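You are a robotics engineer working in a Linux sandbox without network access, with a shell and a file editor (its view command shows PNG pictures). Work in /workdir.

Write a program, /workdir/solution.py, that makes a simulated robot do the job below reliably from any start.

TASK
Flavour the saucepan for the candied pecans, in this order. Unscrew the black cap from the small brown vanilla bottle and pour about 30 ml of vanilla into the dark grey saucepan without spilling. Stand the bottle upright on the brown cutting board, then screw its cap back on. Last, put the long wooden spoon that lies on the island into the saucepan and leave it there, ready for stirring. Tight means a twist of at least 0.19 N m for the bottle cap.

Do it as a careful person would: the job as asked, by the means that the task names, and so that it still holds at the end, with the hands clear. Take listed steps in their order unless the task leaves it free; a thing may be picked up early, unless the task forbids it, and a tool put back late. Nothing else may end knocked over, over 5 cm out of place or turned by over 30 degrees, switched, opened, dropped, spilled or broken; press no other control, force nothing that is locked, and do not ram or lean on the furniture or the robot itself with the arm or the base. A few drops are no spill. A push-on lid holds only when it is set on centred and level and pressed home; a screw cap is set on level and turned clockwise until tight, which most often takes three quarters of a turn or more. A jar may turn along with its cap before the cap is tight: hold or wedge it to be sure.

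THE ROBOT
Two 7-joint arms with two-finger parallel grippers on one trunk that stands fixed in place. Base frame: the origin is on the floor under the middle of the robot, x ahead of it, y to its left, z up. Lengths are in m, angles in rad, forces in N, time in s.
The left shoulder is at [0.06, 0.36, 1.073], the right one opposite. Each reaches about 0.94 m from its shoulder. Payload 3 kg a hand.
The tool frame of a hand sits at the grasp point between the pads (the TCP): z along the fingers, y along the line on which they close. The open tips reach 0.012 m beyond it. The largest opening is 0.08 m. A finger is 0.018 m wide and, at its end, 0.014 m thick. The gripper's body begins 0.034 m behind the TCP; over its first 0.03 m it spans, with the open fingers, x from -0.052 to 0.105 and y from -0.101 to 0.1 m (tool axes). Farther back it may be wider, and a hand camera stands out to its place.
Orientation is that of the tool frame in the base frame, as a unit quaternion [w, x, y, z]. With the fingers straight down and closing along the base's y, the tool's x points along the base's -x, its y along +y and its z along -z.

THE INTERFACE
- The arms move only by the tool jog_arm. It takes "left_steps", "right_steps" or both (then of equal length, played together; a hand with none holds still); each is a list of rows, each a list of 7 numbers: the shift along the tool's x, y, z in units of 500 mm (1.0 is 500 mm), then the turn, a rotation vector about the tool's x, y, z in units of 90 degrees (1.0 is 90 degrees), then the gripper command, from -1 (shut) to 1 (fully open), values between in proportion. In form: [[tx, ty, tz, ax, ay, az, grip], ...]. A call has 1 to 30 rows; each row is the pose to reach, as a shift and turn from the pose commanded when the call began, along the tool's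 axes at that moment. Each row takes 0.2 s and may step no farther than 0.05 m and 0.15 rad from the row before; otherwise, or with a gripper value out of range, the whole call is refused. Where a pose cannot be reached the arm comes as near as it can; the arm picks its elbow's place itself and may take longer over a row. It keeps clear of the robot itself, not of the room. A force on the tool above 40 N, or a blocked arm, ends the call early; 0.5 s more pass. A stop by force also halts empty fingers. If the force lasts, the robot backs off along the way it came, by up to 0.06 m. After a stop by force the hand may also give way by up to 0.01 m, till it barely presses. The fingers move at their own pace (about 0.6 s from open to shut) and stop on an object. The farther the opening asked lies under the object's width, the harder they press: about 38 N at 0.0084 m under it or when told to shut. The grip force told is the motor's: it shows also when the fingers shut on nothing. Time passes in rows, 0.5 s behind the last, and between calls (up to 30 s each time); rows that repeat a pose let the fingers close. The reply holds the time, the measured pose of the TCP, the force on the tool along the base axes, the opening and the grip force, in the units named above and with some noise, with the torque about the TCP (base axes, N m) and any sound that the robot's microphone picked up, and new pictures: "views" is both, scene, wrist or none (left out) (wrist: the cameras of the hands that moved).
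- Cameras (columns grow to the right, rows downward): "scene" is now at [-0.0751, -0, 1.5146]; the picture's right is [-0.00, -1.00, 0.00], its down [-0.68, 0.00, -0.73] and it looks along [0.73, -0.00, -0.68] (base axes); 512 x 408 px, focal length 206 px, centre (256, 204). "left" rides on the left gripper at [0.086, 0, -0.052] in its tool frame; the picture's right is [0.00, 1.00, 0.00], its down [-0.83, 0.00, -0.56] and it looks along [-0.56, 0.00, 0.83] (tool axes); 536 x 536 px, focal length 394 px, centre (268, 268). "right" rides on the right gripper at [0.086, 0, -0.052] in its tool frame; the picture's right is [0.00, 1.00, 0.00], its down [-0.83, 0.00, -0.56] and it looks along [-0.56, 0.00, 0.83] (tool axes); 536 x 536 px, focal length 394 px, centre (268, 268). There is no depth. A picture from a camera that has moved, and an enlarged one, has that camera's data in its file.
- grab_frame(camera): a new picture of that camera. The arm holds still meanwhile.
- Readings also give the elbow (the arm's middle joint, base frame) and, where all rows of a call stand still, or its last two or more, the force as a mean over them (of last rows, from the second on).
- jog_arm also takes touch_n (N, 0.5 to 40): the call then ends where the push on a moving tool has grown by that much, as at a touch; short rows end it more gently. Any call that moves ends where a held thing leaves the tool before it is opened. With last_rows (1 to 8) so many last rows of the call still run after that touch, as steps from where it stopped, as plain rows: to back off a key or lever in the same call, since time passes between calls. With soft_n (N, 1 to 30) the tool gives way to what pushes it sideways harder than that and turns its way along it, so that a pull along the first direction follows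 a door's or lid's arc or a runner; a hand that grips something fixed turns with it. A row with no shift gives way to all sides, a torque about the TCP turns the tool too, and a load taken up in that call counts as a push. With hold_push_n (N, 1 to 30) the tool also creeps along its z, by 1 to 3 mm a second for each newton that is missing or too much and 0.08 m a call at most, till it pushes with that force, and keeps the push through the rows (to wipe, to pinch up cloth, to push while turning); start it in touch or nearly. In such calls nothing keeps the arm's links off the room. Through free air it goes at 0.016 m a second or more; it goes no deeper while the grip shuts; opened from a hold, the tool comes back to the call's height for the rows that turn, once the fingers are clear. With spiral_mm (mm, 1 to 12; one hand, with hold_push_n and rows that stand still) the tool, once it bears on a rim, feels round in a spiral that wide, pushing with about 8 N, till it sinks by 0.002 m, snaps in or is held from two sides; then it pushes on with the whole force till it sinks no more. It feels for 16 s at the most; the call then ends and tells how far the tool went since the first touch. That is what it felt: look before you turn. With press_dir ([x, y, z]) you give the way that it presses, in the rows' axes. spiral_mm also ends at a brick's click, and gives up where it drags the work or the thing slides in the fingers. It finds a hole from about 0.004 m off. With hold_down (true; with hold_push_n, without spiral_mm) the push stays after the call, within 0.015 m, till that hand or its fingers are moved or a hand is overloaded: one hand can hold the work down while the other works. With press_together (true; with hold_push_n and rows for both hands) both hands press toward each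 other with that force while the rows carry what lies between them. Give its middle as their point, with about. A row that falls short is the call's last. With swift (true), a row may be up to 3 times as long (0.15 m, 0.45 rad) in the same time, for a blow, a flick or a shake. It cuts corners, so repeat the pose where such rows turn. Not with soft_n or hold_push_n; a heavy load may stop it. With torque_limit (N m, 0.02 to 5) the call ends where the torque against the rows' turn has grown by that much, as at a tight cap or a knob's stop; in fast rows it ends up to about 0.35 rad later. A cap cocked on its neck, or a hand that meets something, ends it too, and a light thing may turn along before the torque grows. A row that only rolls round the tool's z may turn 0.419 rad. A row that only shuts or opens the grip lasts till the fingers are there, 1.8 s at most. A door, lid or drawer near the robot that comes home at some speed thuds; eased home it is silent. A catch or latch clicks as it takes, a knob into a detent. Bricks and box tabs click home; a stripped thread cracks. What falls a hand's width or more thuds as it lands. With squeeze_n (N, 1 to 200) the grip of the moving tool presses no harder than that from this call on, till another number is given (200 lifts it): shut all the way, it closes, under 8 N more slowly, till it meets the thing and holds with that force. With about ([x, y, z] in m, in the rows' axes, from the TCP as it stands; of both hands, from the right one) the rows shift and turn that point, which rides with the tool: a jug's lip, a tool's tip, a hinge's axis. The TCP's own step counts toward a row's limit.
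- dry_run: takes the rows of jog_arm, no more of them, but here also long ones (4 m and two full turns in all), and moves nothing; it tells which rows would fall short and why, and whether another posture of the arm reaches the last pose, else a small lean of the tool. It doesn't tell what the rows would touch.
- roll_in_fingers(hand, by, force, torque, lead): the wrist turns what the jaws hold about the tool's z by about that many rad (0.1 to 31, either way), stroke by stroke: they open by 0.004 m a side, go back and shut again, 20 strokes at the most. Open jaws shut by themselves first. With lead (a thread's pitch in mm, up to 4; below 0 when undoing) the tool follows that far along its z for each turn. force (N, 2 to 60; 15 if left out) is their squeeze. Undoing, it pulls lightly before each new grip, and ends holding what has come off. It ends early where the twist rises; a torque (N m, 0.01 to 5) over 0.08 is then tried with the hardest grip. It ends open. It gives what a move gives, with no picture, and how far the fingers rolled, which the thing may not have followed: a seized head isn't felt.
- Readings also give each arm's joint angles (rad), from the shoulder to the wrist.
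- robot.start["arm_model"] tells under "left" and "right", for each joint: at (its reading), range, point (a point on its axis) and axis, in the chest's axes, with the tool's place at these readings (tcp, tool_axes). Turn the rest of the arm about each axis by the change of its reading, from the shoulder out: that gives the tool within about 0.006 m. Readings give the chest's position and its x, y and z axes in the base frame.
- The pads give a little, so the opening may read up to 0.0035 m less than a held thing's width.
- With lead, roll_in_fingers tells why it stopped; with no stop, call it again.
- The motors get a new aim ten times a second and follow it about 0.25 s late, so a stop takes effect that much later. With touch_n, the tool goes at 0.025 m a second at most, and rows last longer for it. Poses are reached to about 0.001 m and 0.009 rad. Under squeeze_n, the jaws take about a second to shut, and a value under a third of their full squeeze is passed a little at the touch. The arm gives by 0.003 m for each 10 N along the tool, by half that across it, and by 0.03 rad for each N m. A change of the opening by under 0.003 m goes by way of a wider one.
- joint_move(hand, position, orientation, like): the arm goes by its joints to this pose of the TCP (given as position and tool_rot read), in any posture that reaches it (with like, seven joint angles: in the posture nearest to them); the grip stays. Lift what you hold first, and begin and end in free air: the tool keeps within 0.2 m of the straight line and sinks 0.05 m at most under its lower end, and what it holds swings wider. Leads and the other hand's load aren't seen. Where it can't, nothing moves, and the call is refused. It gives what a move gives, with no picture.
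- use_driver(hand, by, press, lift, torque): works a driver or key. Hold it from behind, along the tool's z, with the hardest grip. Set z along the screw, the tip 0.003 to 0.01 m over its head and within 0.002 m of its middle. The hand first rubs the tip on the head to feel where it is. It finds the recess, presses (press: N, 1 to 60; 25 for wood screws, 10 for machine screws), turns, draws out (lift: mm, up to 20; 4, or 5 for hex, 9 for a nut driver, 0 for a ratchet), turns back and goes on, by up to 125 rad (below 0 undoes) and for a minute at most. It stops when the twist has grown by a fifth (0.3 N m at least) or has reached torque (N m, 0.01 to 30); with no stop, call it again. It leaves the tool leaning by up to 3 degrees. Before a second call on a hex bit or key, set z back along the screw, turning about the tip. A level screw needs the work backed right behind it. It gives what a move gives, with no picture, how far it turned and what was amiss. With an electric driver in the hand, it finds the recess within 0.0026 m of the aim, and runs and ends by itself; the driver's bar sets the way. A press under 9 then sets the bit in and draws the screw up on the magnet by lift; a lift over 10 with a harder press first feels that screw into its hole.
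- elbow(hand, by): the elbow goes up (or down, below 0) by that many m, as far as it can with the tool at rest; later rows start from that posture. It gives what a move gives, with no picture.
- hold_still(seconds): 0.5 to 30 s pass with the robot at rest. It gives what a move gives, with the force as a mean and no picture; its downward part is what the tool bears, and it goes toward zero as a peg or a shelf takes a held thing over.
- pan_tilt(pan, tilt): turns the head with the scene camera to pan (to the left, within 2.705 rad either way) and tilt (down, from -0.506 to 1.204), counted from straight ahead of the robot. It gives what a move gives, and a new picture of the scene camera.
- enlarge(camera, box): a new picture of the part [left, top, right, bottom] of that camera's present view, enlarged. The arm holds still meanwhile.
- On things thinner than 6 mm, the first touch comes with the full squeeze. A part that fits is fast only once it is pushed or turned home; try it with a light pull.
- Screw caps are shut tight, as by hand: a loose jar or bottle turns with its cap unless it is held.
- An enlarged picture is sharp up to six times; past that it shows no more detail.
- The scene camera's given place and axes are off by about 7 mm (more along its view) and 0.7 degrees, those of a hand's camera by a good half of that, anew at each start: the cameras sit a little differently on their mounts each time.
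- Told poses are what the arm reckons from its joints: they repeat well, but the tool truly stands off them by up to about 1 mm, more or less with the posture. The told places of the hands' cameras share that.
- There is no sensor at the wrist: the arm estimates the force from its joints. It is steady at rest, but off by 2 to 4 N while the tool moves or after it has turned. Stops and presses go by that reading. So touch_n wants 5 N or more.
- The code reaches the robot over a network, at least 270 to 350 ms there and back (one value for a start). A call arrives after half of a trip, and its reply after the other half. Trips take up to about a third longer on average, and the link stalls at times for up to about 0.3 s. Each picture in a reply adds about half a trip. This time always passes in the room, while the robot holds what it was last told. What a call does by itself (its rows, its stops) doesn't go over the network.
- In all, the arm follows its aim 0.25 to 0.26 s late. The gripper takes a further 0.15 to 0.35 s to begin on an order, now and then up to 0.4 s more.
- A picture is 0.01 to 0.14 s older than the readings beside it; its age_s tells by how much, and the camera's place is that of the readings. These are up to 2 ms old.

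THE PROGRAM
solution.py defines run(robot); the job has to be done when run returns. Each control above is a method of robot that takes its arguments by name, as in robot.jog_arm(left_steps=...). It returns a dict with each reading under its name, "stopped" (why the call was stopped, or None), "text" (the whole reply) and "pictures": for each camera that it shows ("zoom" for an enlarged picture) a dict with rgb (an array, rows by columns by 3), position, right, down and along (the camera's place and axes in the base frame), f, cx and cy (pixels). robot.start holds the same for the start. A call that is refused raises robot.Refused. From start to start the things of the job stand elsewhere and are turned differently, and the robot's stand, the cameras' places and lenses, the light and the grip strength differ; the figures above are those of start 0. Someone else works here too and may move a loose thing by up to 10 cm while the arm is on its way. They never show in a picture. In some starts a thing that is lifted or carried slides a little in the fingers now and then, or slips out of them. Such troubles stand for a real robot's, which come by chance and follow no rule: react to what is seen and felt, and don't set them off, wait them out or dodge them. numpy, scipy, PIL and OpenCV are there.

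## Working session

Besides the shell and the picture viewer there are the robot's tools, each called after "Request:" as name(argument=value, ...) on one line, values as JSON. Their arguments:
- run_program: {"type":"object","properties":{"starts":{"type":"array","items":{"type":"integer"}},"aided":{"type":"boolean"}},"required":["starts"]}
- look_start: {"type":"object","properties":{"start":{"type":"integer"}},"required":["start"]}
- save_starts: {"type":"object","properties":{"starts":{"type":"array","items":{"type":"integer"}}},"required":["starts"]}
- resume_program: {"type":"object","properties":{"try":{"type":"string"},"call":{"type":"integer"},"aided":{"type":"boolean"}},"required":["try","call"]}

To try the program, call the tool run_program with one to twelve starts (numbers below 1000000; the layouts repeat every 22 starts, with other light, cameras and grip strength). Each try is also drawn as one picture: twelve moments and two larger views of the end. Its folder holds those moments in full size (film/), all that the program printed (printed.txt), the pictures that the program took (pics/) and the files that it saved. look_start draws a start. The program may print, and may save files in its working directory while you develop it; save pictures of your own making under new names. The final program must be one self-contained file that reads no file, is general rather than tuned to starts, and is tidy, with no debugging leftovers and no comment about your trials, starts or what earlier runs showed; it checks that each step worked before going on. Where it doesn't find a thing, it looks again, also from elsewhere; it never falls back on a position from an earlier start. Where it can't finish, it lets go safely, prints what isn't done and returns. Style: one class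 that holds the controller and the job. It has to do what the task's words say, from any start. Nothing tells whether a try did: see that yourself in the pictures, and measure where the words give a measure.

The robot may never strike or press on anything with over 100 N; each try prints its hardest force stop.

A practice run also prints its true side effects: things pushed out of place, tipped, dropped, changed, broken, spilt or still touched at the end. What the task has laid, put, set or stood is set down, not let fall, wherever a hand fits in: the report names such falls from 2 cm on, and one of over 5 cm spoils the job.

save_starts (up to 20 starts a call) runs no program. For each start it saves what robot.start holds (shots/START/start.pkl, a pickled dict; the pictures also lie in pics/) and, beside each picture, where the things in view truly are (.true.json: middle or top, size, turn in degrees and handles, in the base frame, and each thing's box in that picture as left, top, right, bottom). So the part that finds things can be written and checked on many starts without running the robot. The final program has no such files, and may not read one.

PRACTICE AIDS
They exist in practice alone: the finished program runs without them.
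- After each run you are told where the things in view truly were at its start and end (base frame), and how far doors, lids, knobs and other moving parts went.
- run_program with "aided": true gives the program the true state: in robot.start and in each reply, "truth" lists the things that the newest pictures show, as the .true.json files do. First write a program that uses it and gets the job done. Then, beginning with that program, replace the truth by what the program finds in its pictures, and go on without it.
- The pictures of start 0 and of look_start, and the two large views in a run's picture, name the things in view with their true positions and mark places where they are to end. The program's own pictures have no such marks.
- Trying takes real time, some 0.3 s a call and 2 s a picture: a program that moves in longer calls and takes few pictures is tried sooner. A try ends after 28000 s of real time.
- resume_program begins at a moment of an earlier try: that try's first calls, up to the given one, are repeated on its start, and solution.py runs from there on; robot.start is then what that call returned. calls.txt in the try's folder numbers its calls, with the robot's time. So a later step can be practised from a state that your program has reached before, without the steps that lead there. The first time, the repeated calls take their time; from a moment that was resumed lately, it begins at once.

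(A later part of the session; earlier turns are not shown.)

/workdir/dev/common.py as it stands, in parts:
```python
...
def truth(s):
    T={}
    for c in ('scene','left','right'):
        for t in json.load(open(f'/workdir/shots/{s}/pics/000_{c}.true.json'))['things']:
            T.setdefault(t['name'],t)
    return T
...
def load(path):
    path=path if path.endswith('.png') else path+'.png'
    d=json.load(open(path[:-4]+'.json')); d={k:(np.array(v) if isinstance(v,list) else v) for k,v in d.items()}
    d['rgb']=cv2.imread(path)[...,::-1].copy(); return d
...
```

```bash
cd /workdir/dev; cat src/30_vision.py
```

```text
    # ------------------------------------------------------------------ pictures

    def view(self, picture, camera, gap=FULL_GAP):
        """A picture with its corrected camera and the colour fields that the finders use."""
        axes = np.array([picture["right"], picture["down"], picture["along"]])
        view = {"origin": np.array(picture["position"]), "axes": axes, "f": picture["f"],
                "centre": np.array([picture["cx"], picture["cy"]]) - 0.5, "rgb": picture["rgb"]}
        smooth = cv2.GaussianBlur(picture["rgb"].astype(np.float32), (0, 0), 0.8)
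        log = np.log(smooth + 12.0)
        if camera != "scene":
            tool = Rotation.from_matrix(axes.T @ CAMERA_AXES).as_matrix()
            view["tool"] = (view["origin"] - tool @ CAMERA_PLACE, tool)
        if camera in self.mount:
            view = self.remounted(view, self.mount[camera])
            log[self.finger_mask(view, gap)] = np.nan
        red, green, blue = log.transpose(2, 0, 1)
        view.update(colour=log / 0.6, dark=-(red + green) / 0.7, red=(red - green) / 0.12,
                    yellow=(green - blue) / 0.12)
        return view

    @staticmethod
    def remounted(view, error):
        """The view after a shift of its camera along its own axes and a small roll."""
        right, down, along = view["axes"]
        return dict(view, origin=view["origin"] + error[:3] @ view["axes"],
                    axes=np.array([right + error[3] * down, down - error[3] * right, along]))

    def finger_mask(self, view, gap):
        place, tool = view["tool"]
        mask = np.zeros(view["rgb"].shape[:2], np.uint8)
        for sign in (-1, 1):
            corners = [(x, sign * (gap / 2 + y), z) for x in (-0.009, 0.009)
                       for y, z in ((0, 0.011), (0.015, 0.011), (0, -0.006), (0.012, -0.03), (0.03, -0.03))]
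            pixels = self.project(view, place + np.array(corners) @ tool.T)
            cv2.fillConvexPoly(mask, cv2.convexHull(pixels.round().astype(np.int32)), 1)
        return mask > 0

    @staticmethod
    def project(view, points):
        local = (points - view["origin"]) @ view["axes"].T
        return view["centre"] + view["f"] * local[..., :2] / np.maximum(local[..., 2:], 1e-3)

    def sample(self, view, field, points):
        """The field where the points appear; NaN out of sight."""
        pixels = np.clip(self.project(view, points), -9, 9999).astype(np.float32)
        flat = pixels.reshape(-1, pixels.shape[-2], 2)
        values = cv2.remap(view[field], flat, None, cv2.INTER_LINEAR, borderValue=(np.nan,) * 3)
        return values.reshape(pixels.shape[:-1] + view[field].shape[2:])

    def contrast(self, view, field, edges):
        """How clearly the field drops from the inner to the outer edge points: -1 to 1, NaN if unseen.

        For the field "colour" any change counts.
        """
        drop = self.sample(view, field, edges[0]) - self.sample(view, field, edges[1])
        return np.tanh(np.linalg.norm(drop, axis=-1) if field == "colour" else drop)

    @staticmethod
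    def rating(contrasts, seen=0.6):
        """Mean contrast along the last axis, lowered where less than the given share is in sight."""
        count = np.maximum(np.isfinite(contrasts).sum(-1), seen * contrasts.shape[-1])
        return np.nansum(contrasts, -1) / count

    @staticmethod
    def climb(score, start, steps):
        """The local maximum of score near start, and its value."""
        start, steps = np.array(start, float), np.array(steps, float)
        simplex = np.vstack([np.zeros(len(start)), np.eye(len(start))])
        best = minimize(lambda x: -score(start + x * steps), simplex[0], method="Nelder-Mead",
                        options={"initial_simplex": simplex, "xatol": 0.02, "fatol": 1e-4})
        return start + best.x * steps, -best.fun

    @staticmethod
    def lattice(middle, reach, step):
        """Points of a level square about middle, indexed by x and then y."""
        ticks = np.arange(-round(reach / step), round(reach / step) + 1) * step
        return middle + ticks[:, None, None] * X + ticks[None, :, None] * Y

    @staticmethod
    def peaks(scores, count, apart):
        top = np.argwhere(scores == maximum_filter(scores, size=2 * apart + 1))
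        return [tuple(index) for index in top[np.argsort(-scores[tuple(top.T)])[:count]]]

    def calibrate(self, hand, picture):
        """Find how the hand's camera sits on its mount from the edges of the open finger pads."""
        view = self.view(picture, hand)
        place, tool = view["tool"]
        points, normals = [], []
        for sign in (-1, 1):
            face, back, tip, root = sign * 0.04, sign * 0.049, 0.0102, -0.0048
            for start, end, normal in (((0.008, back, root), (0.008, back, tip), sign * Y),
                                       ((0.008, face, tip), (0.008, back, tip), Z),
                                       ((0.008, face, root), (0.008, back, root), -Z),
                                       ((0.008, sign * 0.048, root), (-0.008, sign * 0.048, root), sign * Y)):
                points += list(np.linspace(start, end, 12)[1:-1])
                normals += [normal] * 10
        points, normals = place + np.array(points) @ tool.T, np.array(normals) @ tool.T

        def score(error, width):
            edges = (points - width * normals, points + width * normals)
            return self.rating(self.contrast(self.remounted(view, error), "dark", edges), 1.0)

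        ticks = np.arange(-0.010, 0.0101, 0.001)
        errors = np.stack(np.meshgrid(ticks, ticks, 1.6 * ticks), -1).reshape(-1, 3)
        moved = points - (errors @ view["axes"])[:, None]
        coarse = self.rating(self.contrast(view, "dark", (moved - 0.001 * normals, moved + 0.001 * normals)), 1.0)
        error = np.append(errors[coarse.argmax()], 0.0)
        for width in (0.0006, 0.0002):
            error, _ = self.climb(lambda e: score(e, width), error, [0.0005] * 3 + [0.005])
        if score(error, 0.0006) > 0.7:
            self.mount[hand] = error

    # ------------------------------------------------------------------ outlines

    def silhouette(self, view, profile, foot, width, axis=Z, count=64):
        """Points just inside and just outside the outline of a round, convex thing."""
        first = self.unit(np.cross(axis, X if abs(axis[0]) < 0.9 else Y))
        angles = np.linspace(0, 2 * np.pi, 48, endpoint=False)[:, None]
        ring = np.cos(angles) * first + np.sin(angles) * np.cross(axis, first)
        points = np.concatenate([foot + radius * ring + height * axis for radius, height in profile])
        hull = cv2.convexHull(self.project(view, points).astype(np.float32), returnPoints=False)[:, 0]
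        loop = points[np.append(hull, hull[0])]
        sides = np.diff(loop, axis=0)
        run = np.append(0, np.cumsum(np.linalg.norm(np.diff(self.project(view, loop), axis=0), axis=1)))
        at = np.interp((np.arange(count) + 0.5) / count * run[-1], run, np.arange(len(run)))
        side = np.minimum(at.astype(int), len(sides) - 1)
        outline = loop[side] + (at - side)[:, None] * sides[side]
        normals = self.unit(np.cross(sides[side], outline - view["origin"]))
        normals *= np.sign(((outline - points.mean(0)) * normals).sum(1))[:, None]
        return np.array([outline - width * normals, outline + width * normals])

    def bottle_edges(self, view, foot, width, axis=Z):
        """The outline of the capped bottle: its body where the cap doesn't hide it, and the cap."""
        top = foot + CAP_TOP * axis
        body = self.silhouette(view, BODY_PROFILE, foot, width, axis)
        sight = self.unit(body[1] - view["origin"])
        clear = np.linalg.norm(np.cross(top - 0.016 * axis - view["origin"], sight), axis=1) > 0.023
        return np.concatenate([body[:, clear], self.silhouette(view, CAP_PROFILE, top, width, axis, 36)], 1)

    def cap_edges(self, view, top, width):
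        """The outline of the level cap and the edge of its top."""
        return np.concatenate([self.silhouette(view, CAP_PROFILE, top, width),
                               top + self.disc_edges(CAP_RADIUS - 0.0005, width, 32)], 1)

    def rim_edges(self, view, foot, width):
        """The saucepan's rim, which is lighter than the wall below it."""
        rim = foot + PAN_HEIGHT * Z + self.disc_edges(PAN_RADIUS - 0.001, 0.0, 64)[0]
        return np.array([rim - (0.006 + width) * Z, rim])

    def fit_round(self, views, edges, guess, reach, widths, field="dark"):
        """Slide a round thing over a level plane until its outline fits; place and rating."""
        place = np.array(guess, float)
        for width in widths:
            shifts = self.lattice(np.zeros(3), reach, width / 2).reshape(-1, 1, 3)
            outlines = [edges(view, place, width) for view in views]
            scores = self.rating(np.concatenate(
                [self.contrast(view, field, outline[:, None] + shifts) for view, outline in zip(views, outlines)],
                -1), 0.8 / len(views))
            place, reach = place + shifts[scores.argmax(), 0], 1.5 * width
        return place, scores.max()

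    def search_flat(self, views, field, edges, middle, reach, step, angles):
        """Rate a flat outline at every place of a lattice and every angle."""
        margin = int(np.ceil(np.linalg.norm(edges, axis=-1).max() / step)) + 1
        places = self.lattice(middle, reach, step)
        size = len(places)
        wide = self.lattice(middle, (size // 2 + margin) * step, step)
        maps = np.array([self.sample(view, field, wide) for view in views])
        scores = np.zeros((len(angles), size, size), np.float32)
        for total, angle in zip(scores, angles):
            cells = np.round(edges @ self.turn(Z * angle).T / step).astype(int) + margin
            for (i, j, _), (k, m, _) in zip(*cells):
                drop = np.clip(maps[:, i:i + size, j:j + size] - maps[:, k:k + size, m:m + size], -1, 1)
                seen = np.isfinite(drop)
                total += np.where(seen, drop, 0).sum(0) / np.maximum(seen.sum(0, dtype=np.float32), 1)
        return places, scores / edges.shape[1]

    def fit_flat(self, views, field, edges, middle, reach, step, angles):
        """Best place, angle and rating of a flat outline; edges(width) gives its point pairs."""
        places, scores = self.search_flat(views, field, edges(1.2 * step), middle, reach, step, angles)
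        best = np.unravel_index(scores.argmax(), scores.shape)
        pose = [*places[best[1:]][:2], angles[best[0]]]

        def score(pose, outline):
            placed = outline @ self.turn(Z * pose[2]).T + [pose[0], pose[1], middle[2]]
            contrasts = np.array([self.contrast(view, field, placed) for view in views])
            seen = np.isfinite(contrasts).sum(0)
            return self.rating(np.where(seen > 0, np.nansum(contrasts, 0) / np.maximum(seen, 1), np.nan), 0.8)

        for width in (step, step / 2, step / 4):
            outline = edges(width)
            pose, _ = self.climb(lambda p: score(p, outline), pose, [width, width, 6 * width])
        return np.array([pose[0], pose[1], middle[2]]), pose[2], score(pose, edges(0.8 * step))

    @staticmethod
    def board_edges(width):
        along = np.linspace(-0.88, 0.88, 10)[:, None]
        half = np.append(BOARD_HALF, 0)
        sides = [(sign * out, side) for out, side in ((X, Y), (Y, X)) for sign in (-1, 1)]
        points = np.concatenate([(out + along * side) * half for out, side in sides])
        normals = np.repeat([out for out, _ in sides], len(along), 0)
        return np.array([points - width * normals, points + width * normals])

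    def spoon_edges(self, width):
        middle, length, breadth = SPOON_BOWL
        angles = np.linspace(-2.4, 2.4, 13)[:, None]
        along = np.linspace(-SPOON_HALF + 0.008, middle - length - 0.01, 9)[:, None]
        points = [middle * X + length * np.cos(angles) * X + breadth * np.sin(angles) * Y,
                  along * X + SPOON_RADIUS * Y, along * X - SPOON_RADIUS * Y, [-SPOON_HALF * X]]
        normals = [self.unit(breadth * np.cos(angles) * X + length * np.sin(angles) * Y),
                   [Y] * len(along), [-Y] * len(along), [-X]]
        points, normals = np.concatenate(points), np.concatenate(normals)
        return np.array([points - min(width, SPOON_RADIUS) * normals, points + width * normals])

    @staticmethod
    def disc_edges(radius, width, count=24):
        angles = np.linspace(0, 2 * np.pi, count, endpoint=False)[:, None]
        ring = np.cos(angles) * X + np.sin(angles) * Y
        return np.array([(radius - width) * ring, (radius + width) * ring])

    # ------------------------------------------------------------------ finders

    def find_board(self, views):
        """Middle of the board's top and the board's axes, or None."""
        angles = np.radians(np.arange(-90, 90, 5))
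        place, angle, score = self.fit_flat(views, "red", self.board_edges, np.array([0.7, 0.05, BOARD_TOP]),
                                            0.4, 0.0125, angles)
        self.note("board", place, angle, score)
        return (place, self.turn(Z * angle)) if score > 0.5 else None

    def find_pan(self, views, near):
        """Middle of the saucepan's foot, or None."""
        rim = np.array([near[0], near[1], BOARD_TOP + PAN_HEIGHT])
        places, scores = self.search_flat(views, "dark", self.disc_edges(PAN_RADIUS, 0.012), rim, 0.32, 0.008, [0])
        fits = []
        for peak in self.peaks(scores[0], 4, 4):
            foot, score = self.fit_round(views, lambda v, p, w: self.silhouette(v, PAN_PROFILE, p, w),
                                         places[peak] - PAN_HEIGHT * Z, 0.03, (0.01, 0.005))
            fits.append((score, foot))
        score, foot = max(fits, key=lambda fit: fit[0])
        foot, fine = self.fit_round(views, self.rim_edges, foot, 0.016, (0.002, 0.001))
        self.note("pan", foot, sorted(f[0] for f in fits), fine)
        return foot if score > 0.45 else None

    def find_handle(self, view, pan):
        """The level direction in which the saucepan's steel handle points."""
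        ways = self.disc_edges(1.0, 0.0, 90)[0][:, None]
        spans = np.linspace(0.14, 0.25, 12)[:, None]
        spine = pan + spans * ways + np.interp(spans, (0.14, 0.19, 0.25), (0.105, 0.124, 0.13)) * Z
        left, right = (self.contrast(view, "colour", (spine, spine + sign * 0.025 * np.cross(ways, Z)))
                       for sign in (-1, 1))
        scores = self.rating(np.minimum(left, right))
        self.note("handle", np.degrees(np.arctan2(*ways[scores.argmax(), 0, 1::-1])), np.sort(scores)[::-1][[0, 4, 8]])
        return ways[scores.argmax(), 0]

    def find_bottle(self, views, near, reach):
        """Middle of the foot of the upright, capped bottle, or None."""
        places = self.lattice(np.array([near[0], near[1], COUNTER]), reach, 0.005)
        drops = []
        for view in views:
            aside = self.unit(np.cross(places - view["origin"], Z))
            for height, radius in ((0.015, 0.03), (0.05, 0.03), (0.08, 0.03), (0.095, 0.03), (0.128, 0.015)):
                for out in (aside, -aside):
                    edges = [places + height * Z + (radius + margin) * out for margin in (-0.008, 0.008)]
                    drops.append(self.contrast(view, "dark", edges))
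        scores = self.rating(np.stack(drops, -1), 0.8 / len(views))
        fits = []
        for peak in self.peaks(scores, 6, 4):
            foot, score = self.fit_round(views, self.bottle_edges, places[peak], 0.02, (0.006, 0.004))
            fits.append((score, foot))
        score, foot = max(fits, key=lambda fit: fit[0])
        self.note("bottle", foot, sorted(f[0] for f in fits if f[0] == score or np.linalg.norm(f[1] - foot) > 0.04))
        return foot if score > 0.45 else None

    def find_spoon(self, views, near, reach):
        """Middle of the lying spoon and the heading of its bowl, or None."""
        middle = self.at_height(near, COUNTER + SPOON_RADIUS)
        place, heading, score = self.fit_flat(views, "yellow", self.spoon_edges, middle, reach, 0.005,
                                              np.radians(np.arange(-180, 180, 3)))
        self.note("spoon", place, np.degrees(heading), score)
        return (place, heading) if score > 0.55 else None

    def fit_cap(self, view, top):
        """Middle of the cap's top, exactly, from a hand above it; None if it isn't there."""
        top, score = self.fit_round([view], self.cap_edges, top, 0.009, (0.0015, 0.0007), "colour")
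        self.note("cap", top, score)
        return top if score > 0.4 else None

    def fit_upright(self, view, edges, guess, reach):
        """Place and rating of a dark upright thing seen from the side, free in all three directions."""
        place = np.array(guess, float)
        for width in (reach / 4, reach / 8, reach / 16):
            ticks = np.arange(-reach, reach + 1e-9, width / 2)
            shifts = np.stack(np.meshgrid(ticks, ticks, ticks), -1).reshape(-1, 1, 3)
            scores = self.rating(self.contrast(view, "dark", edges(view, place, width)[:, None] + shifts), 0.8)
            place, reach = place + shifts[scores.argmax(), 0], 2 * width
        return place, scores.max()

    def neck_edges(self, view, top, width):
        edges = self.silhouette(view, NECK_PROFILE, top, width, count=96)
        return edges[:, edges.mean(0)[:, 2] > top[2] + NECK_PROFILE[0][1] + 0.001]
```

```bash
cd /workdir/dev; cat src/40_job.py src/90_run.py; cat common.py; ls /workdir /workdir/runs
```

```text
    # ------------------------------------------------------------------ the job

    def survey(self):
        pictures = self.robot.start["pictures"]
        for hand in ("left", "right"):
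            self.calibrate(hand, pictures[hand])
        self.note("mount", self.mount)
        views = [self.view(picture, camera) for camera, picture in pictures.items()]
        self.board = self.find_board(views)
        self.bottle = self.find_bottle(views, self.board[0] - 0.2 * Y - 0.1 * X, 0.4)
        view = self.look_at("left", self.board[0] - 0.03 * X, 0.40)
        self.board = self.find_board([view])
        self.pan = self.find_pan([view], self.board[0])
        self.handle = self.find_handle(view, self.pan)
        self.spoon = self.find_spoon([view], self.board[0] - 0.2 * X, 0.35)
        self.spot = self.board[0] + self.board[1] @ [-0.10, -0.13, 0]

    def fetch(self):
        foot = self.bottle
        self.repose("left", self.at_height(self.spot - 0.12 * X + 0.1 * Y, 1.15), self.level(), SIDE_POSTURE)
        hover = self.spot + 0.015 * Z
        self.reach("left", hover + HOLD_HEIGHT * Z - 0.12 * X + 0.15 * Y, self.level())
        self.opening["right"] = 0.06
        for above in (0.10, 0.03, 0.03, 0.03):
            view = self.look_at("right", foot + CAP_TOP * Z, above) if above > 0.05 else (self.move("right", foot + (CAP_TOP + above) * Z), self.look("right"))[1]
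            seen = self.find_bottle([view], foot, 0.15)
            seen = self.fit_cap(view, seen + CAP_TOP * Z) - CAP_TOP * Z
            moved, foot = np.linalg.norm(seen - foot), seen
            if above < 0.05 and moved < 0.004:
                break
        self.move("right", foot + (CAP_TOP - 0.006) * Z, speed=0.06)
        self.look("right")
        self.grip("right", 0)
        if not self.holds("right", 2 * CAP_RADIUS):
            raise RuntimeError("missed cap")
        self.rise("right", hover[2] + CAP_TOP - 0.006, speed=0.06)
        self.move("right", hover + (CAP_TOP - 0.006) * Z, speed=0.12)
        self.look("right")
        if not self.holds("right", 2 * CAP_RADIUS):
            raise RuntimeError("lost bottle")
        self.reach("left", hover + HOLD_HEIGHT * Z - 0.07 * X)
        view = self.look("left")
        foot, score = self.fit_upright(view, self.bottle_edges, hover, 0.012)
        self.note("hanging", foot, score, foot - hover)
        self.move("left", hover + HOLD_HEIGHT * Z, speed=0.06)
        self.grip("left", 0)
        self.look("left")

    def unscrew(self):
        top = self.aim["right"][0]
        for stroke in range(3):
            self.grip("right", 0.042)
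            self.move("right", top, self.downward(-STROKE), spin=1.8)
            self.grip("right", 0)
            top = top + Z * THREAD_PITCH * STROKE / np.pi
            self.move("right", top, self.downward(STROKE), spin=0.7)
            self.look("left")
        self.move("right", top + 0.004 * Z, self.downward(STROKE), speed=0.008, touch_n=8)
        self.move("right", top + 0.016 * Z, speed=0.03)
        self.move("right", None, self.downward(0), spin=1.5)
        self.look("left")
        self.move("right", top + 0.04 * Z, speed=0.1)
        self.top = top
        view = self.look("left")
        guess = self.aim["left"][0] + (NECK_TOP - HOLD_HEIGHT) * Z
        neck, score = self.fit_upright(view, self.neck_edges, guess, 0.008)
        self.note("neck", neck, score, neck - guess)
        if not self.holds("right", 2 * CAP_RADIUS):
            raise RuntimeError("lost cap")

    def pour(self):
        self.reach("right", self.at_height(self.pan - 0.34 * Y - 0.08 * X, 1.27), self.downward(-0.5) @ self.turn(X * -0.35))
        self.find_pan([self.look("right")], self.pan)
        height = self.pan[2] + PAN_HEIGHT + 0.12
        self.rise("left", height - 0.02, speed=0.1)
        tool = self.level(POUR_HEADING)
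        place = self.at_height(self.pan - 0.09 * tool[:, 1], height)
        self.reach("left", place, tool, speed=0.12)
        self.find_pan([self.look("right")], self.pan)
        self.look("scene")
        self.reach("left", place, tool @ self.turn(Z * 0.9), spin=0.4)
        self.find_pan([self.look("right")], self.pan)
        self.look("left")
        self.reach("left", place, tool, spin=0.4)

    def stand(self):
        self.reach("left", self.at_height(self.spot, self.aim["left"][0][2] - 0.02), self.level(), speed=0.12)
        self.move("left", self.spot + (HOLD_HEIGHT + 0.02) * Z, speed=0.1)
        view = self.look("left")
        guess = self.aim["left"][0] + (NECK_TOP - HOLD_HEIGHT) * Z
        neck, score = self.fit_upright(view, self.neck_edges, guess, 0.008)
        self.note("neck", neck, score, neck - guess)
        self.move("left", self.spot + (HOLD_HEIGHT - 0.002) * Z, speed=0.008, touch_n=6)
        self.grip("left", FULL_GAP)
        view = self.look("left")
        neck, score = self.fit_upright(view, self.neck_edges, self.spot + NECK_TOP * Z, 0.008)
        self.note("neck", neck, score, neck - self.spot - NECK_TOP * Z)
        self.move("left", self.spot + HOLD_HEIGHT * Z)
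        self.grip("left", 0)

    def shut(self):
        if not self.holds("right", 2 * CAP_RADIUS):
            raise RuntimeError("lost cap")
        top = self.top - 0.015 * Z
        self.reach("right", top + 0.06 * Z, self.downward(STROKE))
        self.move("right", top + 0.016 * Z, speed=0.08)
        self.look("left")
        self.look("right")
        self.move("right", top - 0.002 * Z, speed=0.008, touch_n=6)
        for stroke in range(5):
            reply = self.act("roll_in_fingers", hand="right", by=2 * STROKE, force=38, torque=0.35, lead=3)
            self.aim["right"] = self.pose("right")
            self.opening["right"] = 0.045
            self.look("left")
            if abs(reply["fingers rolled"]) < 2 * STROKE - 0.1:
                break
            self.move("right", self.at_height(top, self.aim["right"][0][2]), self.downward(STROKE), spin=0.7)
        self.rise("right", 1.15)
        self.grip("left", FULL_GAP)
        self.look("left")
        self.move("left", self.aim["left"][0] - 0.07 * X + 0.01 * Z, speed=0.08)
        self.look("left")
        self.move("right", np.array([0.45, -0.35, 1.3]), self.downward())
        self.move("left", self.at_height(self.aim["left"][0] - 0.03 * X, 1.2))

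    def lay_spoon(self):
        self.repose("left", self.at_height(self.board[0] - 0.25 * X, 1.28), self.downward(), self.robot.start["left_joint angles"])
        place, heading = self.find_spoon([self.look("left")], self.board[0] - 0.2 * X, 0.35)
        self.opening["left"] = 0.04
        hand_heading = heading if abs(heading + 1.2) < 1.6 else heading - np.pi
        tool = self.downward(hand_heading)
        self.move("left", place + 0.2 * Z, tool)
        place, heading2 = self.find_spoon([self.look("left")], place, 0.15)
        tool = self.turn(Z * (heading2 - heading)) @ tool
        heading = heading2
        self.move("left", place + 0.06 * Z, tool)
        self.find_spoon([self.look("left")], place, 0.03)
        self.move("left", place + 0.014 * Z, speed=0.08)
        self.move("left", place + 0.003 * Z, speed=0.008, touch_n=6)
        self.note("touch", self.pose("left")[0])
        self.move("left", self.pose("left")[0] + 0.001 * Z)
        self.grip("left", 0)
        self.look("left")
        self.move("left", place + 0.04 * Z, speed=0.08)
        self.move("left", self.at_height(place, 1.10))
        self.look("left")
        if not self.holds("left", 2 * SPOON_RADIUS):
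            raise RuntimeError("lost spoon")
        goal = heading + (0.7 if heading > 0 else -0.4)
        way = self.turn(Z * goal) @ X
        slope = 0.48
        tool = self.turn(slope * np.cross(Z, way)) @ self.turn(Z * (goal - heading)) @ tool
        rest = self.pan + 0.07 * way + (PAN_FLOOR + 0.003) * Z + SPOON_HALF * (np.sin(slope) * Z - np.cos(slope) * way) - 0.006 * tool[:, 2]
        self.reach("left", rest + 0.11 * Z, tool)
        self.find_pan([self.look("left")], self.pan)
        self.move("left", rest + 0.015 * Z, speed=0.08)
        self.move("left", rest - 0.006 * Z, speed=0.008, touch_n=5)
        self.note("rest", self.pose("left")[0] - rest)
        self.look("left")
        self.grip("left", 0.035)
        self.move("left", self.aim["left"][0] - 0.06 * tool[:, 2], speed=0.1)
        self.look_at("left", self.pan + 0.05 * Z, 0.3)

    def run(self):
        try:
            for step in (self.survey, self.fetch, self.unscrew, self.pour, self.stand, self.shut, self.lay_spoon):
                self.note("STEP", step.__name__)
                step()
        except RuntimeError as error:
            print("Not done:", error)
            for camera in ("scene", "left", "right"):
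                self.look(camera)


def run(robot):
    VanillaJob(robot).run()
import json,pickle,numpy as np,glob
def truth(s):
    T={}
    for c in ('scene','left','right'):
        for t in json.load(open(f'/workdir/shots/{s}/pics/000_{c}.true.json'))['things']:
            T.setdefault(t['name'],t)
    return T
def start(s): return pickle.load(open(f'/workdir/shots/{s}/start.pkl','rb'))
import cv2
def mosaic(ims,cols,path,scale=1.0):
    ims=[cv2.resize(i,None,fx=scale,fy=scale,interpolation=cv2.INTER_AREA if scale<1 else cv2.INTER_CUBIC) if scale!=1 else i for i in ims]
    h=max(i.shape[0] for i in ims);w=max(i.shape[1] for i in ims)
    rows=(len(ims)+cols-1)//cols
    M=np.zeros((rows*h,cols*w,3),np.uint8)
    for k,i in enumerate(ims):
        if i.ndim==2: i=np.dstack([i]*3)
        M[k//cols*h:k//cols*h+i.shape[0],k%cols*w:k%cols*w+i.shape[1]]=i
    cv2.imwrite(path,M[...,::-1])
def load(path):
    path=path if path.endswith('.png') else path+'.png'
    d=json.load(open(path[:-4]+'.json')); d={k:(np.array(v) if isinstance(v,list) else v) for k,v in d.items()}
    d['rgb']=cv2.imread(path)[...,::-1].copy(); return d
def proj(pic,p):
    d=np.array(p)-pic['position']; z=d@pic['along']
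    return np.stack([pic['cx']+pic['f']*(d@pic['right'])/z,pic['cy']+pic['f']*(d@pic['down'])/z],-1)
def rectify(pic,origin,eu,ev,w,h,res):
    u,v=np.meshgrid(np.arange(w),np.arange(h))
    P=np.array(origin)+res*(u[...,None]*np.array(eu)+v[...,None]*np.array(ev))
    uv=proj(pic,P).astype(np.float32)-0.5
    return cv2.remap(pic['rgb'],uv[...,0],uv[...,1],cv2.INTER_CUBIC)
def grid(im,step,big=5):
    im=im.copy(); o=im.copy()
    for k,x in enumerate(range(0,im.shape[1],step)): cv2.line(o,(x,0),(x,im.shape[0]),(255,0,0) if k%big==0 else (0,255,255),1)
    for k,x in enumerate(range(0,im.shape[0],step)): cv2.line(o,(0,x),(im.shape[1],x),(255,0,0) if k%big==0 else (0,255,255),1)
    return cv2.addWeighted(im,.7,o,.3,0)
/workdir:
dev
pics
runs
shots
solution.py
start0

/workdir/runs:
003_start0
004_start14
005_start14
006_start14
007_start14
008_start14
009_start14
010_start14
011_start14
012_start14
014_start2
```

```bash
cd /workdir/dev; ls /workdir/runs/014_start2 /workdir/runs/014_start2/pics | tr '\n' ' '; ./mos 14 4 0.7 054_right 058_right 059_scene 061_right 062_left 118_left 122_left 12[4-9]_left
```

```text
/workdir/runs/014_start2: calls.txt film film.png log.pkl pics printed.txt solution.py  /workdir/runs/014_start2/pics: 000_left.json 000_left.png 000_right.json 000_right.png 000_scene.json 000_scene.png 002_left.json 002_left.png 007_right.json 007_right.png 010_right.json 010_right.png 012_right.json 012_right.png 018_right.json 018_right.png 020_left.json 020_left.png 024_left.json 024_left.png 031_left.json 031_left.png 037_left.json 037_left.png 044_left.json 044_left.png 049_left.json 049_left.png 051_left.json 051_left.png 054_right.json 054_right.png 058_right.json 058_right.png 059_scene.json 059_scene.png 061_right.json 061_right.png 062_left.json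 062_left.png 068_left.json 068_left.png 072_left.json 072_left.png 078_left.json 078_left.png 079_right.json 079_right.png 084_left.json 084_left.png 088_left.json 088_left.png 092_left.json 092_left.png 095_left.json 095_left.png 097_left.json 097_left.png 102_left.json 102_left.png 105_left.json 105_left.png 107_left.json 107_left.png 113_left.json 113_left.png 116_left.json 116_left.png 118_left.json 118_left.png 122_left.json 122_left.png 126_left.json 126_left.png 
```

View /tmp/a.png

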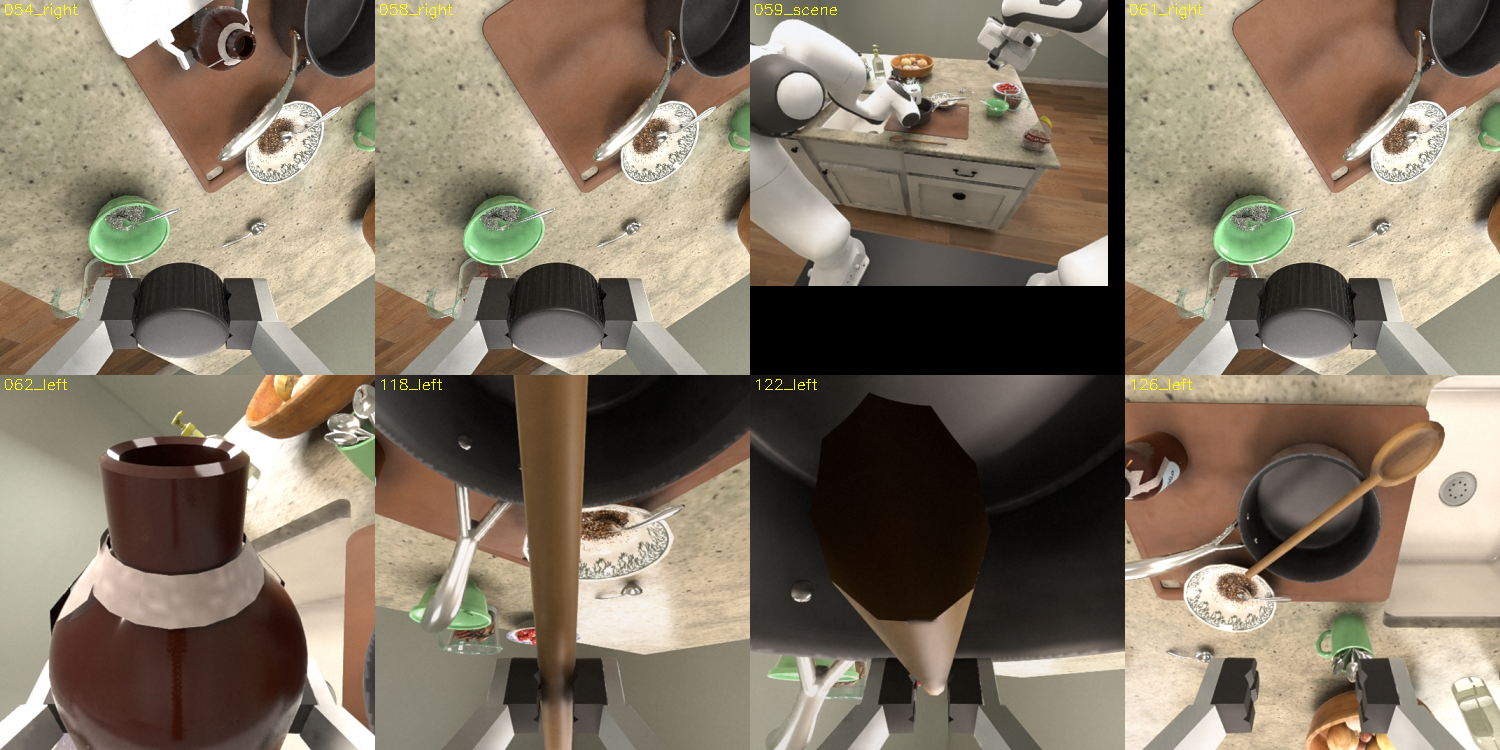

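View /workdir/start0/pics/000_scene.png

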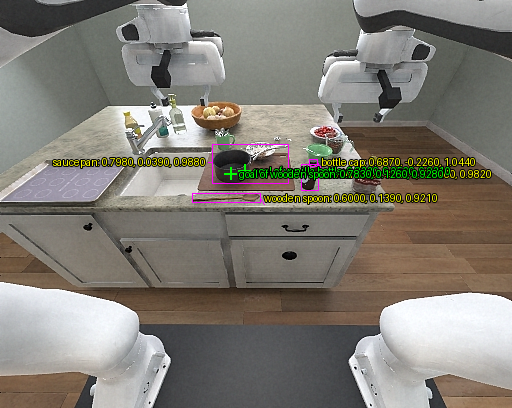

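```bash
cd /workdir/dev; cat > /tmp/q.py <<'E'
import sys; sys.path.insert(0,'/workdir/dev')
from common import *
np.set_printoptions(precision=3,suppress=True,linewidth=200)
for s in range(22):
    T=truth(s)
    if s==0: print({k:(v['centre'],v['size']) for k,v in T.items()})
    p=T['saucepan']; y=np.radians(p['yaw']); pan=np.array(p['centre'][:2])-0.0885*np.array([np.cos(y),np.sin(y)])
    sp=T['wooden spoon']; c=np.array(sp['centre'][:2]); h=np.radians(sp['yaw']); w=np.array([np.cos(h),np.sin(h)]); n=np.array([-w[1],w[0]])
    cl=[]
    for o in (0.03,0,-0.03,-0.06,-0.09,-0.12):
        d=pan-(c+o*w); a=max(abs(d@w)-0.022,0); b=max(abs(d@n)-0.103,0); cl.append(np.hypot(a,b)-0.091)
    b=np.array(T['vanilla bottle']['centre'][:2])
    print(s,'pan',pan,'spoon',c-pan,round(sp['yaw']),(np.array(cl)*1000).round(),'bottle',b-pan)
E
python3 /tmp/q.py; grep -n -A1 -E "^\[(10[2-9]|11[0-6])\]" /workdir/runs/014_start2/printed.txt | cut -c1-260 | grep -v '^--' | head -40
```

```text
Traceback (most recent call last):
  File "/tmp/q.py", line 6, in <module>
    if s==0: print({k:(v['centre'],v['size']) for k,v in T.items()})
                       ~^^^^^^^^^^
KeyError: 'centre'
```

```bash
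cd /workdir/dev; python3 -c "
from common import *
T=truth(0)
for k,v in T.items(): print(k,{a:b for a,b in v.items() if a not in ('name','box')})
" | cut -c1-220; sed -i '/if s==0/d' /tmp/q.py; python3 /tmp/q.py; grep -E -A1 "\[(10[2-9]|11[0-6])\]" /workdir/runs/014_start2/printed.txt | cut -c1-200 | grep -v '^--' | head -30
```

```text
vanilla bottle {'centre': [0.687, -0.226, 0.982], 'size': [0.06, 0.06, 0.134], 'yaw': -179.0, 'tilt': 0, 'foot_top_z': [0.915, 1.049]}
saucepan {'centre': [0.798, 0.039, 0.988], 'size': [0.359, 0.182, 0.133], 'yaw': -80.0, 'tilt': 0, 'foot_top_z': [0.921, 1.054], 'handles': [[0.819, -0.076, 1.045]]}
cutting board {'top': [0.822, 0.056, 0.921], 'size': [0.4, 0.3], 'yaw': 90.0}
wooden spoon {'centre': [0.6, 0.139, 0.921], 'size': [0.29, 0.049, 0.012], 'yaw': -85.0, 'tilt': 0, 'foot_top_z': [0.915, 0.927]}
bottle cap {'centre': [0.687, -0.226, 1.044], 'size': [0.03, 0.03, 0.017], 'yaw': -179.0, 'tilt': 0, 'foot_top_z': [1.035, 1.052]}
0 pan [0.783 0.126] spoon [-0.183  0.013] -85 [-13. -13.  -5.  11.  33.  58.] bottle [-0.096 -0.352]
1 pan [0.733 0.226] spoon [-0.195 -0.113] -81 [48. 31. 20. 16. 16. 17.] bottle [ 0.    -0.516]
2 pan [0.733 0.226] spoon [-0.183 -0.046] 90 [-11.  -8.   5.  25.  48.  74.] bottle [-0.096 -0.443]
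3 pan [0.683 0.176] spoon [-0.204  0.055] -94 [13. 15. 24. 39. 59. 82.] bottle [-0.153 -0.463]
4 pan [0.733 0.226] spoon [-0.187 -0.021] -78 [-7. -7. -3. 10. 29. 52.] bottle [-0.135 -0.418]
5 pan [0.733 0.176] spoon [-0.179 -0.059] 83 [-18.  -2.  20.  45.  72. 100.] bottle [-0.025 -0.402]
6 pan [0.733 0.126] spoon [-0.183 -0.046] 90 [-11.  -8.   5.  25.  48.  74.] bottle [-0.197 -0.364]
7 pan [0.783 0.176] spoon [-0.204 -0.128] 90 [ 35.  55.  78. 103. 129. 157.] bottle [-0.036 -0.417]
8 pan [0.783 0.226] spoon [-0.19  -0.003] 88 [-5. -5. -3.  8. 25. 47.] bottle [-0.085 -0.376]
9 pan [0.533 0.176] spoon [-0.193 -0.104] 95 [ 13.  27.  45.  68.  92. 118.] bottle [ 0.01  -0.358]
10 pan [0.733 0.226] spoon [-0.204  0.034] 94 [22. 10.  7.  7.  9. 19.] bottle [-0.142 -0.336]
11 pan [0.783 0.176] spoon [-0.183 -0.046] 90 [-11.  -8.   5.  25.  48.  74.] bottle [-0.118 -0.352]
12 pan [0.783 0.126] spoon [-0.183 -0.046] 90 [-11.  -8.   5.  25.  48.  74.] bottle [-0.05  -0.355]
13 pan [0.733 0.176] spoon [-0.183 -0.046] 90 [-11.  -8.   5.  25.  48.  74.] bottle [-0.195 -0.251]
14 pan [0.683 0.176] spoon [-0.183 -0.046] 90 [-11.  -8.   5.  25.  48.  74.] bottle [-0.082 -0.348]
15 pan [0.733 0.176] spoon [-0.183 -0.046] 90 [-11.  -8.   5.  25.  48.  74.] bottle [ 0.008 -0.354]
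16 pan [0.683 0.176] spoon [-0.183 -0.046] 90 [-11.  -8.   5.  25.  48.  74.] bottle [-0.186 -0.248]
17 pan [0.733 0.126] spoon [-0.206 -0.002] -85 [11. 11. 14. 24. 41. 62.] bottle [-0.177 -0.35 ]
18 pan [0.733 0.126] spoon [-0.188 -0.155] -100 [110.  81.  53.  26.   1. -21.] bottle [-0.15  -0.373]
19 pan [0.733 0.226] spoon [-0.183 -0.046] 90 [-11.  -8.   5.  25.  48.  74.] bottle [-0.178 -0.298]
20 pan [0.783 0.176] spoon [-0.205  0.115] -95 [ 28.  43.  61.  83. 107. 133.] bottle [-0.093 -0.447]
21 pan [0.633 0.276] spoon [-0.178 -0.094] -82 [24.  7. -3. -5. -5. -0.] bottle [-0.013 -0.547]
```

```bash
cd /workdir/dev; ls /workdir/runs/010_start14/pics | grep png | tr '\n' ' '; echo; ls /workdir/runs/008_start14/pics | grep png | tr '\n' ' '; sed -n '/^def run/,$p' /workdir/runs/010_start14/solution.py; sed -n '/^def run/,$p' /workdir/runs/008_start14/solution.py
```

```text
055_left.png 057_left.png 058_left.png 059_left.png 060_left.png 061_left.png 063_left.png 064_left.png 065_left.png 066_left.png 067_left.png 068_left.png 070_left.png 071_left.png 072_left.png 073_left.png 074_left.png 075_left.png 077_left.png 078_left.png 079_left.png 080_left.png 081_left.png 082_left.png 084_left.png 085_left.png 
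067_left.png 070_left.png 072_left.png 075_left.png 077_left.png 078_zoom.png 080_left.png 082_left.png 084_left.png 087_left.png 088_zoom.png 089_left.png 091_left.png 093_left.png 096_left.png 097_zoom.png 098_left.png 100_left.png 102_left.png 105_left.png 106_zoom.png 107_left.png 109_left.png 111_left.png 114_left.png 115_zoom.png 116_left.png 118_left.png 120_left.png 123_left.png 124_zoom.png def run(robot):
    b=B(robot)
    pan=np.array([0.6826,0.1762,1.015])
    yaw=0.5; d=rz(yaw)@[0,-1,0]; u=rz(yaw)@[1,0,0]
    p=pan-d*0.09+[0,0,0.135]
    b.move('left',p,side(yaw),step=0.02,turn=0.06)
    b.move('left',p,side(yaw)@rz(np.radians(73)),turn=0.06)
    def tilt(r):
        c=r['pictures']['left']; x=-0.8274*c['down']-0.5616*c['along']; return np.degrees(np.arccos(x[2]))
    for k in range(16):
        r=b.call('jog_arm',True,left_steps=[[0,0,0,0,0,0.5/90,-1]],views='wrist'); print(r['clock'],tilt(r),r['left_position'],r['left_joint angles'])
    for k in range(10):
        r=b.call('jog_arm',True,left_steps=[[0,0,0,0,0,0,-1]],views='wrist'); print(r['clock'],tilt(r))
    b.move('left',p,side(yaw),turn=0.06)
def run(robot):
    b=B(robot)
    pan=np.array([0.6826,0.1762,1.015])
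    yaw=0.5; d=rz(yaw)@[0,-1,0]; u=rz(yaw)@[1,0,0]
    def pose(phi):
        R=side(yaw)@rz(phi)
        p=pan-d*(0.035+0.076*np.sin(phi))-0.02*u; p[2]=1.075
        return p,R
    b.move('left',*pose(np.radians(74)),step=0.01)
    for deg in (76,78,80,82,84,86):
        r=b.move('left',*pose(np.radians(deg)),turn=0.06,views='wrist')
        for k in range(3):
            r=b.call('hold_still',True,seconds=[0.5,2,5][k]); print(r['clock'],np.degrees(np.arccos(b.pose('left')[1][2,0])))
            r=b.call('grab_frame',True,camera='left')
        r=b.call('enlarge',True,camera='right',box=[150,200,350,400]); print([t['name'] for t in r['truth']])
```

```bash
cd /workdir/dev; ./mos 10 6 0.47 055 06 070 071 072 073 074 077 079 081 085
```

```text
(no output)
```

View /tmp/a.png

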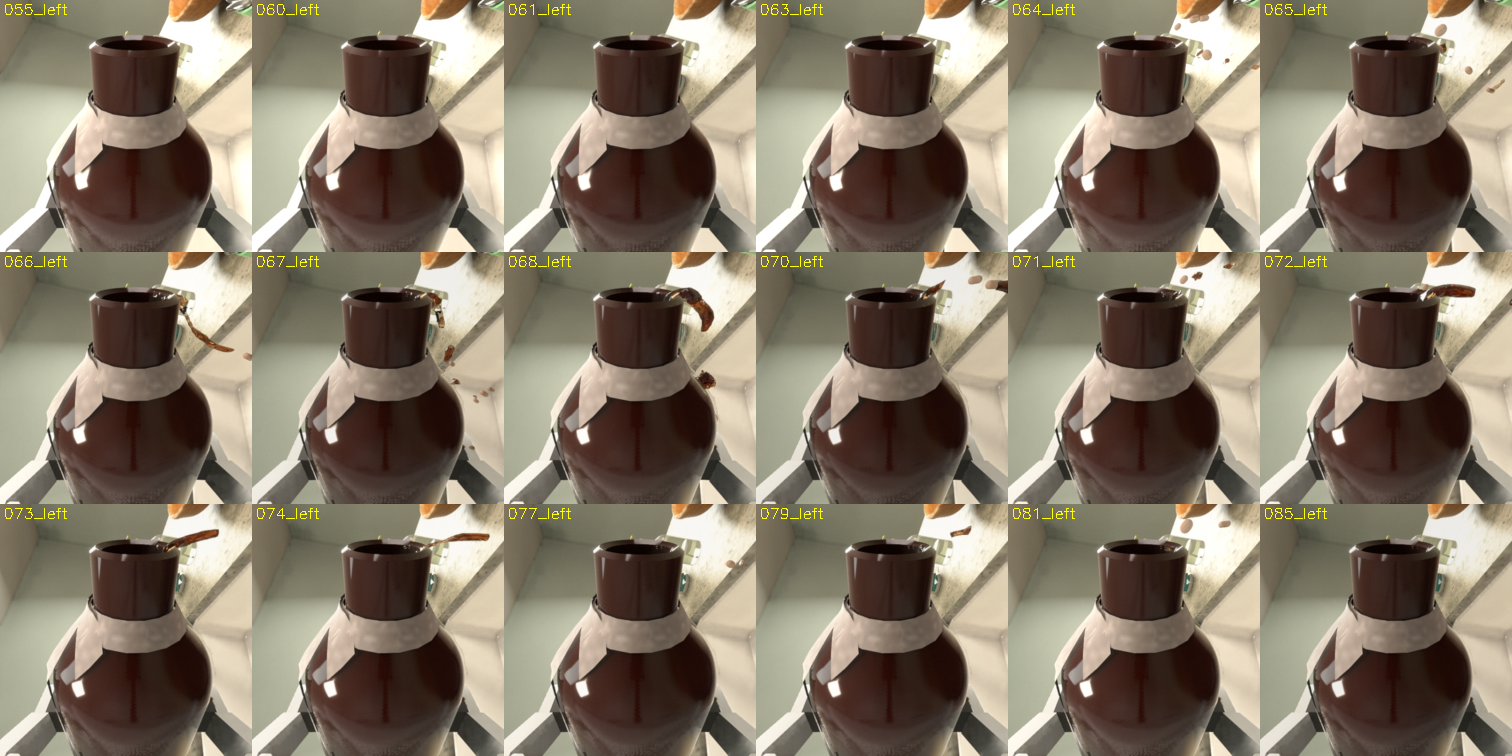

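```bash
cd /workdir/dev; cat > /tmp/q.py <<'E'
import sys; sys.path.insert(0,'/workdir/dev')
from common import *
fs=sorted(glob.glob('/workdir/runs/010_start14/pics/*.png'))
prev=None
for f in fs:
    p=load(f); x=-0.8274*p['down']-0.5616*p['along']
    L=np.log(cv2.GaussianBlur(p['rgb'].astype(np.float32),(0,0),0.8)+12)
    b=L[...,2]; r=L[...,0]-L[...,1]
    if prev is not None:
        k=np.ones((13,13),np.uint8)
        d=cv2.erode(prev[0],k)-b; e=r-cv2.dilate(prev[1],k)
        z=np.s_[:330,385:]
        print(f[-12:-4],round(np.degrees(np.arccos(x[2])),2),[(d[z]>t).sum().item() for t in (0.05,0.1,0.2,0.3)],[(e[z]>t).sum().item() for t in (0.02,0.04,0.08)],((d>0.1)&(r>0.08))[z].sum())
    prev=(b,r)
E
python3 /tmp/q.py
```

```text
057_left 74.15 [16482, 3769, 1, 0] [1970, 47, 0] 366
058_left 74.56 [0, 0, 0, 0] [0, 0, 0] 0
059_left 75.16 [32, 0, 0, 0] [2, 0, 0] 0
060_left 75.67 [0, 0, 0, 0] [1, 0, 0] 0
061_left 76.08 [2989, 2, 0, 0] [400, 0, 0] 1
063_left 76.68 [0, 0, 0, 0] [0, 0, 0] 0
064_left 77.14 [838, 754, 615, 506] [966, 852, 659] 650
065_left 77.77 [12321, 1258, 1029, 903] [2607, 1103, 857] 1093
066_left 78.2 [2102, 2007, 1821, 1661] [2133, 1918, 1669] 1875
067_left 78.62 [3249, 1609, 1297, 1071] [1836, 1591, 1260] 1550
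068_left 79.3 [3180, 3079, 2911, 2717] [3094, 2883, 2551] 3004
070_left 79.74 [8082, 1748, 1592, 1482] [1758, 1611, 1432] 1581
071_left 79.71 [406, 386, 350, 316] [505, 438, 366] 333
072_left 80.64 [2078, 2024, 1924, 1878] [2017, 1907, 1781] 1859
073_left 81.08 [780, 737, 662, 621] [892, 821, 745] 677
074_left 81.06 [744, 688, 635, 606] [746, 693, 611] 654
075_left 81.06 [902, 867, 792, 723] [1067, 997, 903] 843
077_left 81.06 [15272, 1360, 0, 0] [1248, 0, 0] 87
078_left 81.06 [245, 220, 185, 148] [569, 477, 337] 201
079_left 81.06 [678, 644, 578, 544] [647, 577, 499] 522
080_left 81.06 [348, 320, 280, 247] [525, 475, 407] 320
081_left 81.06 [491, 460, 411, 361] [512, 454, 377] 408
082_left 81.06 [0, 0, 0, 0] [0, 0, 0] 0
084_left 81.06 [18362, 1367, 0, 0] [501, 0, 0] 72
085_left 81.06 [0, 0, 0, 0] [0, 0, 0] 0
```

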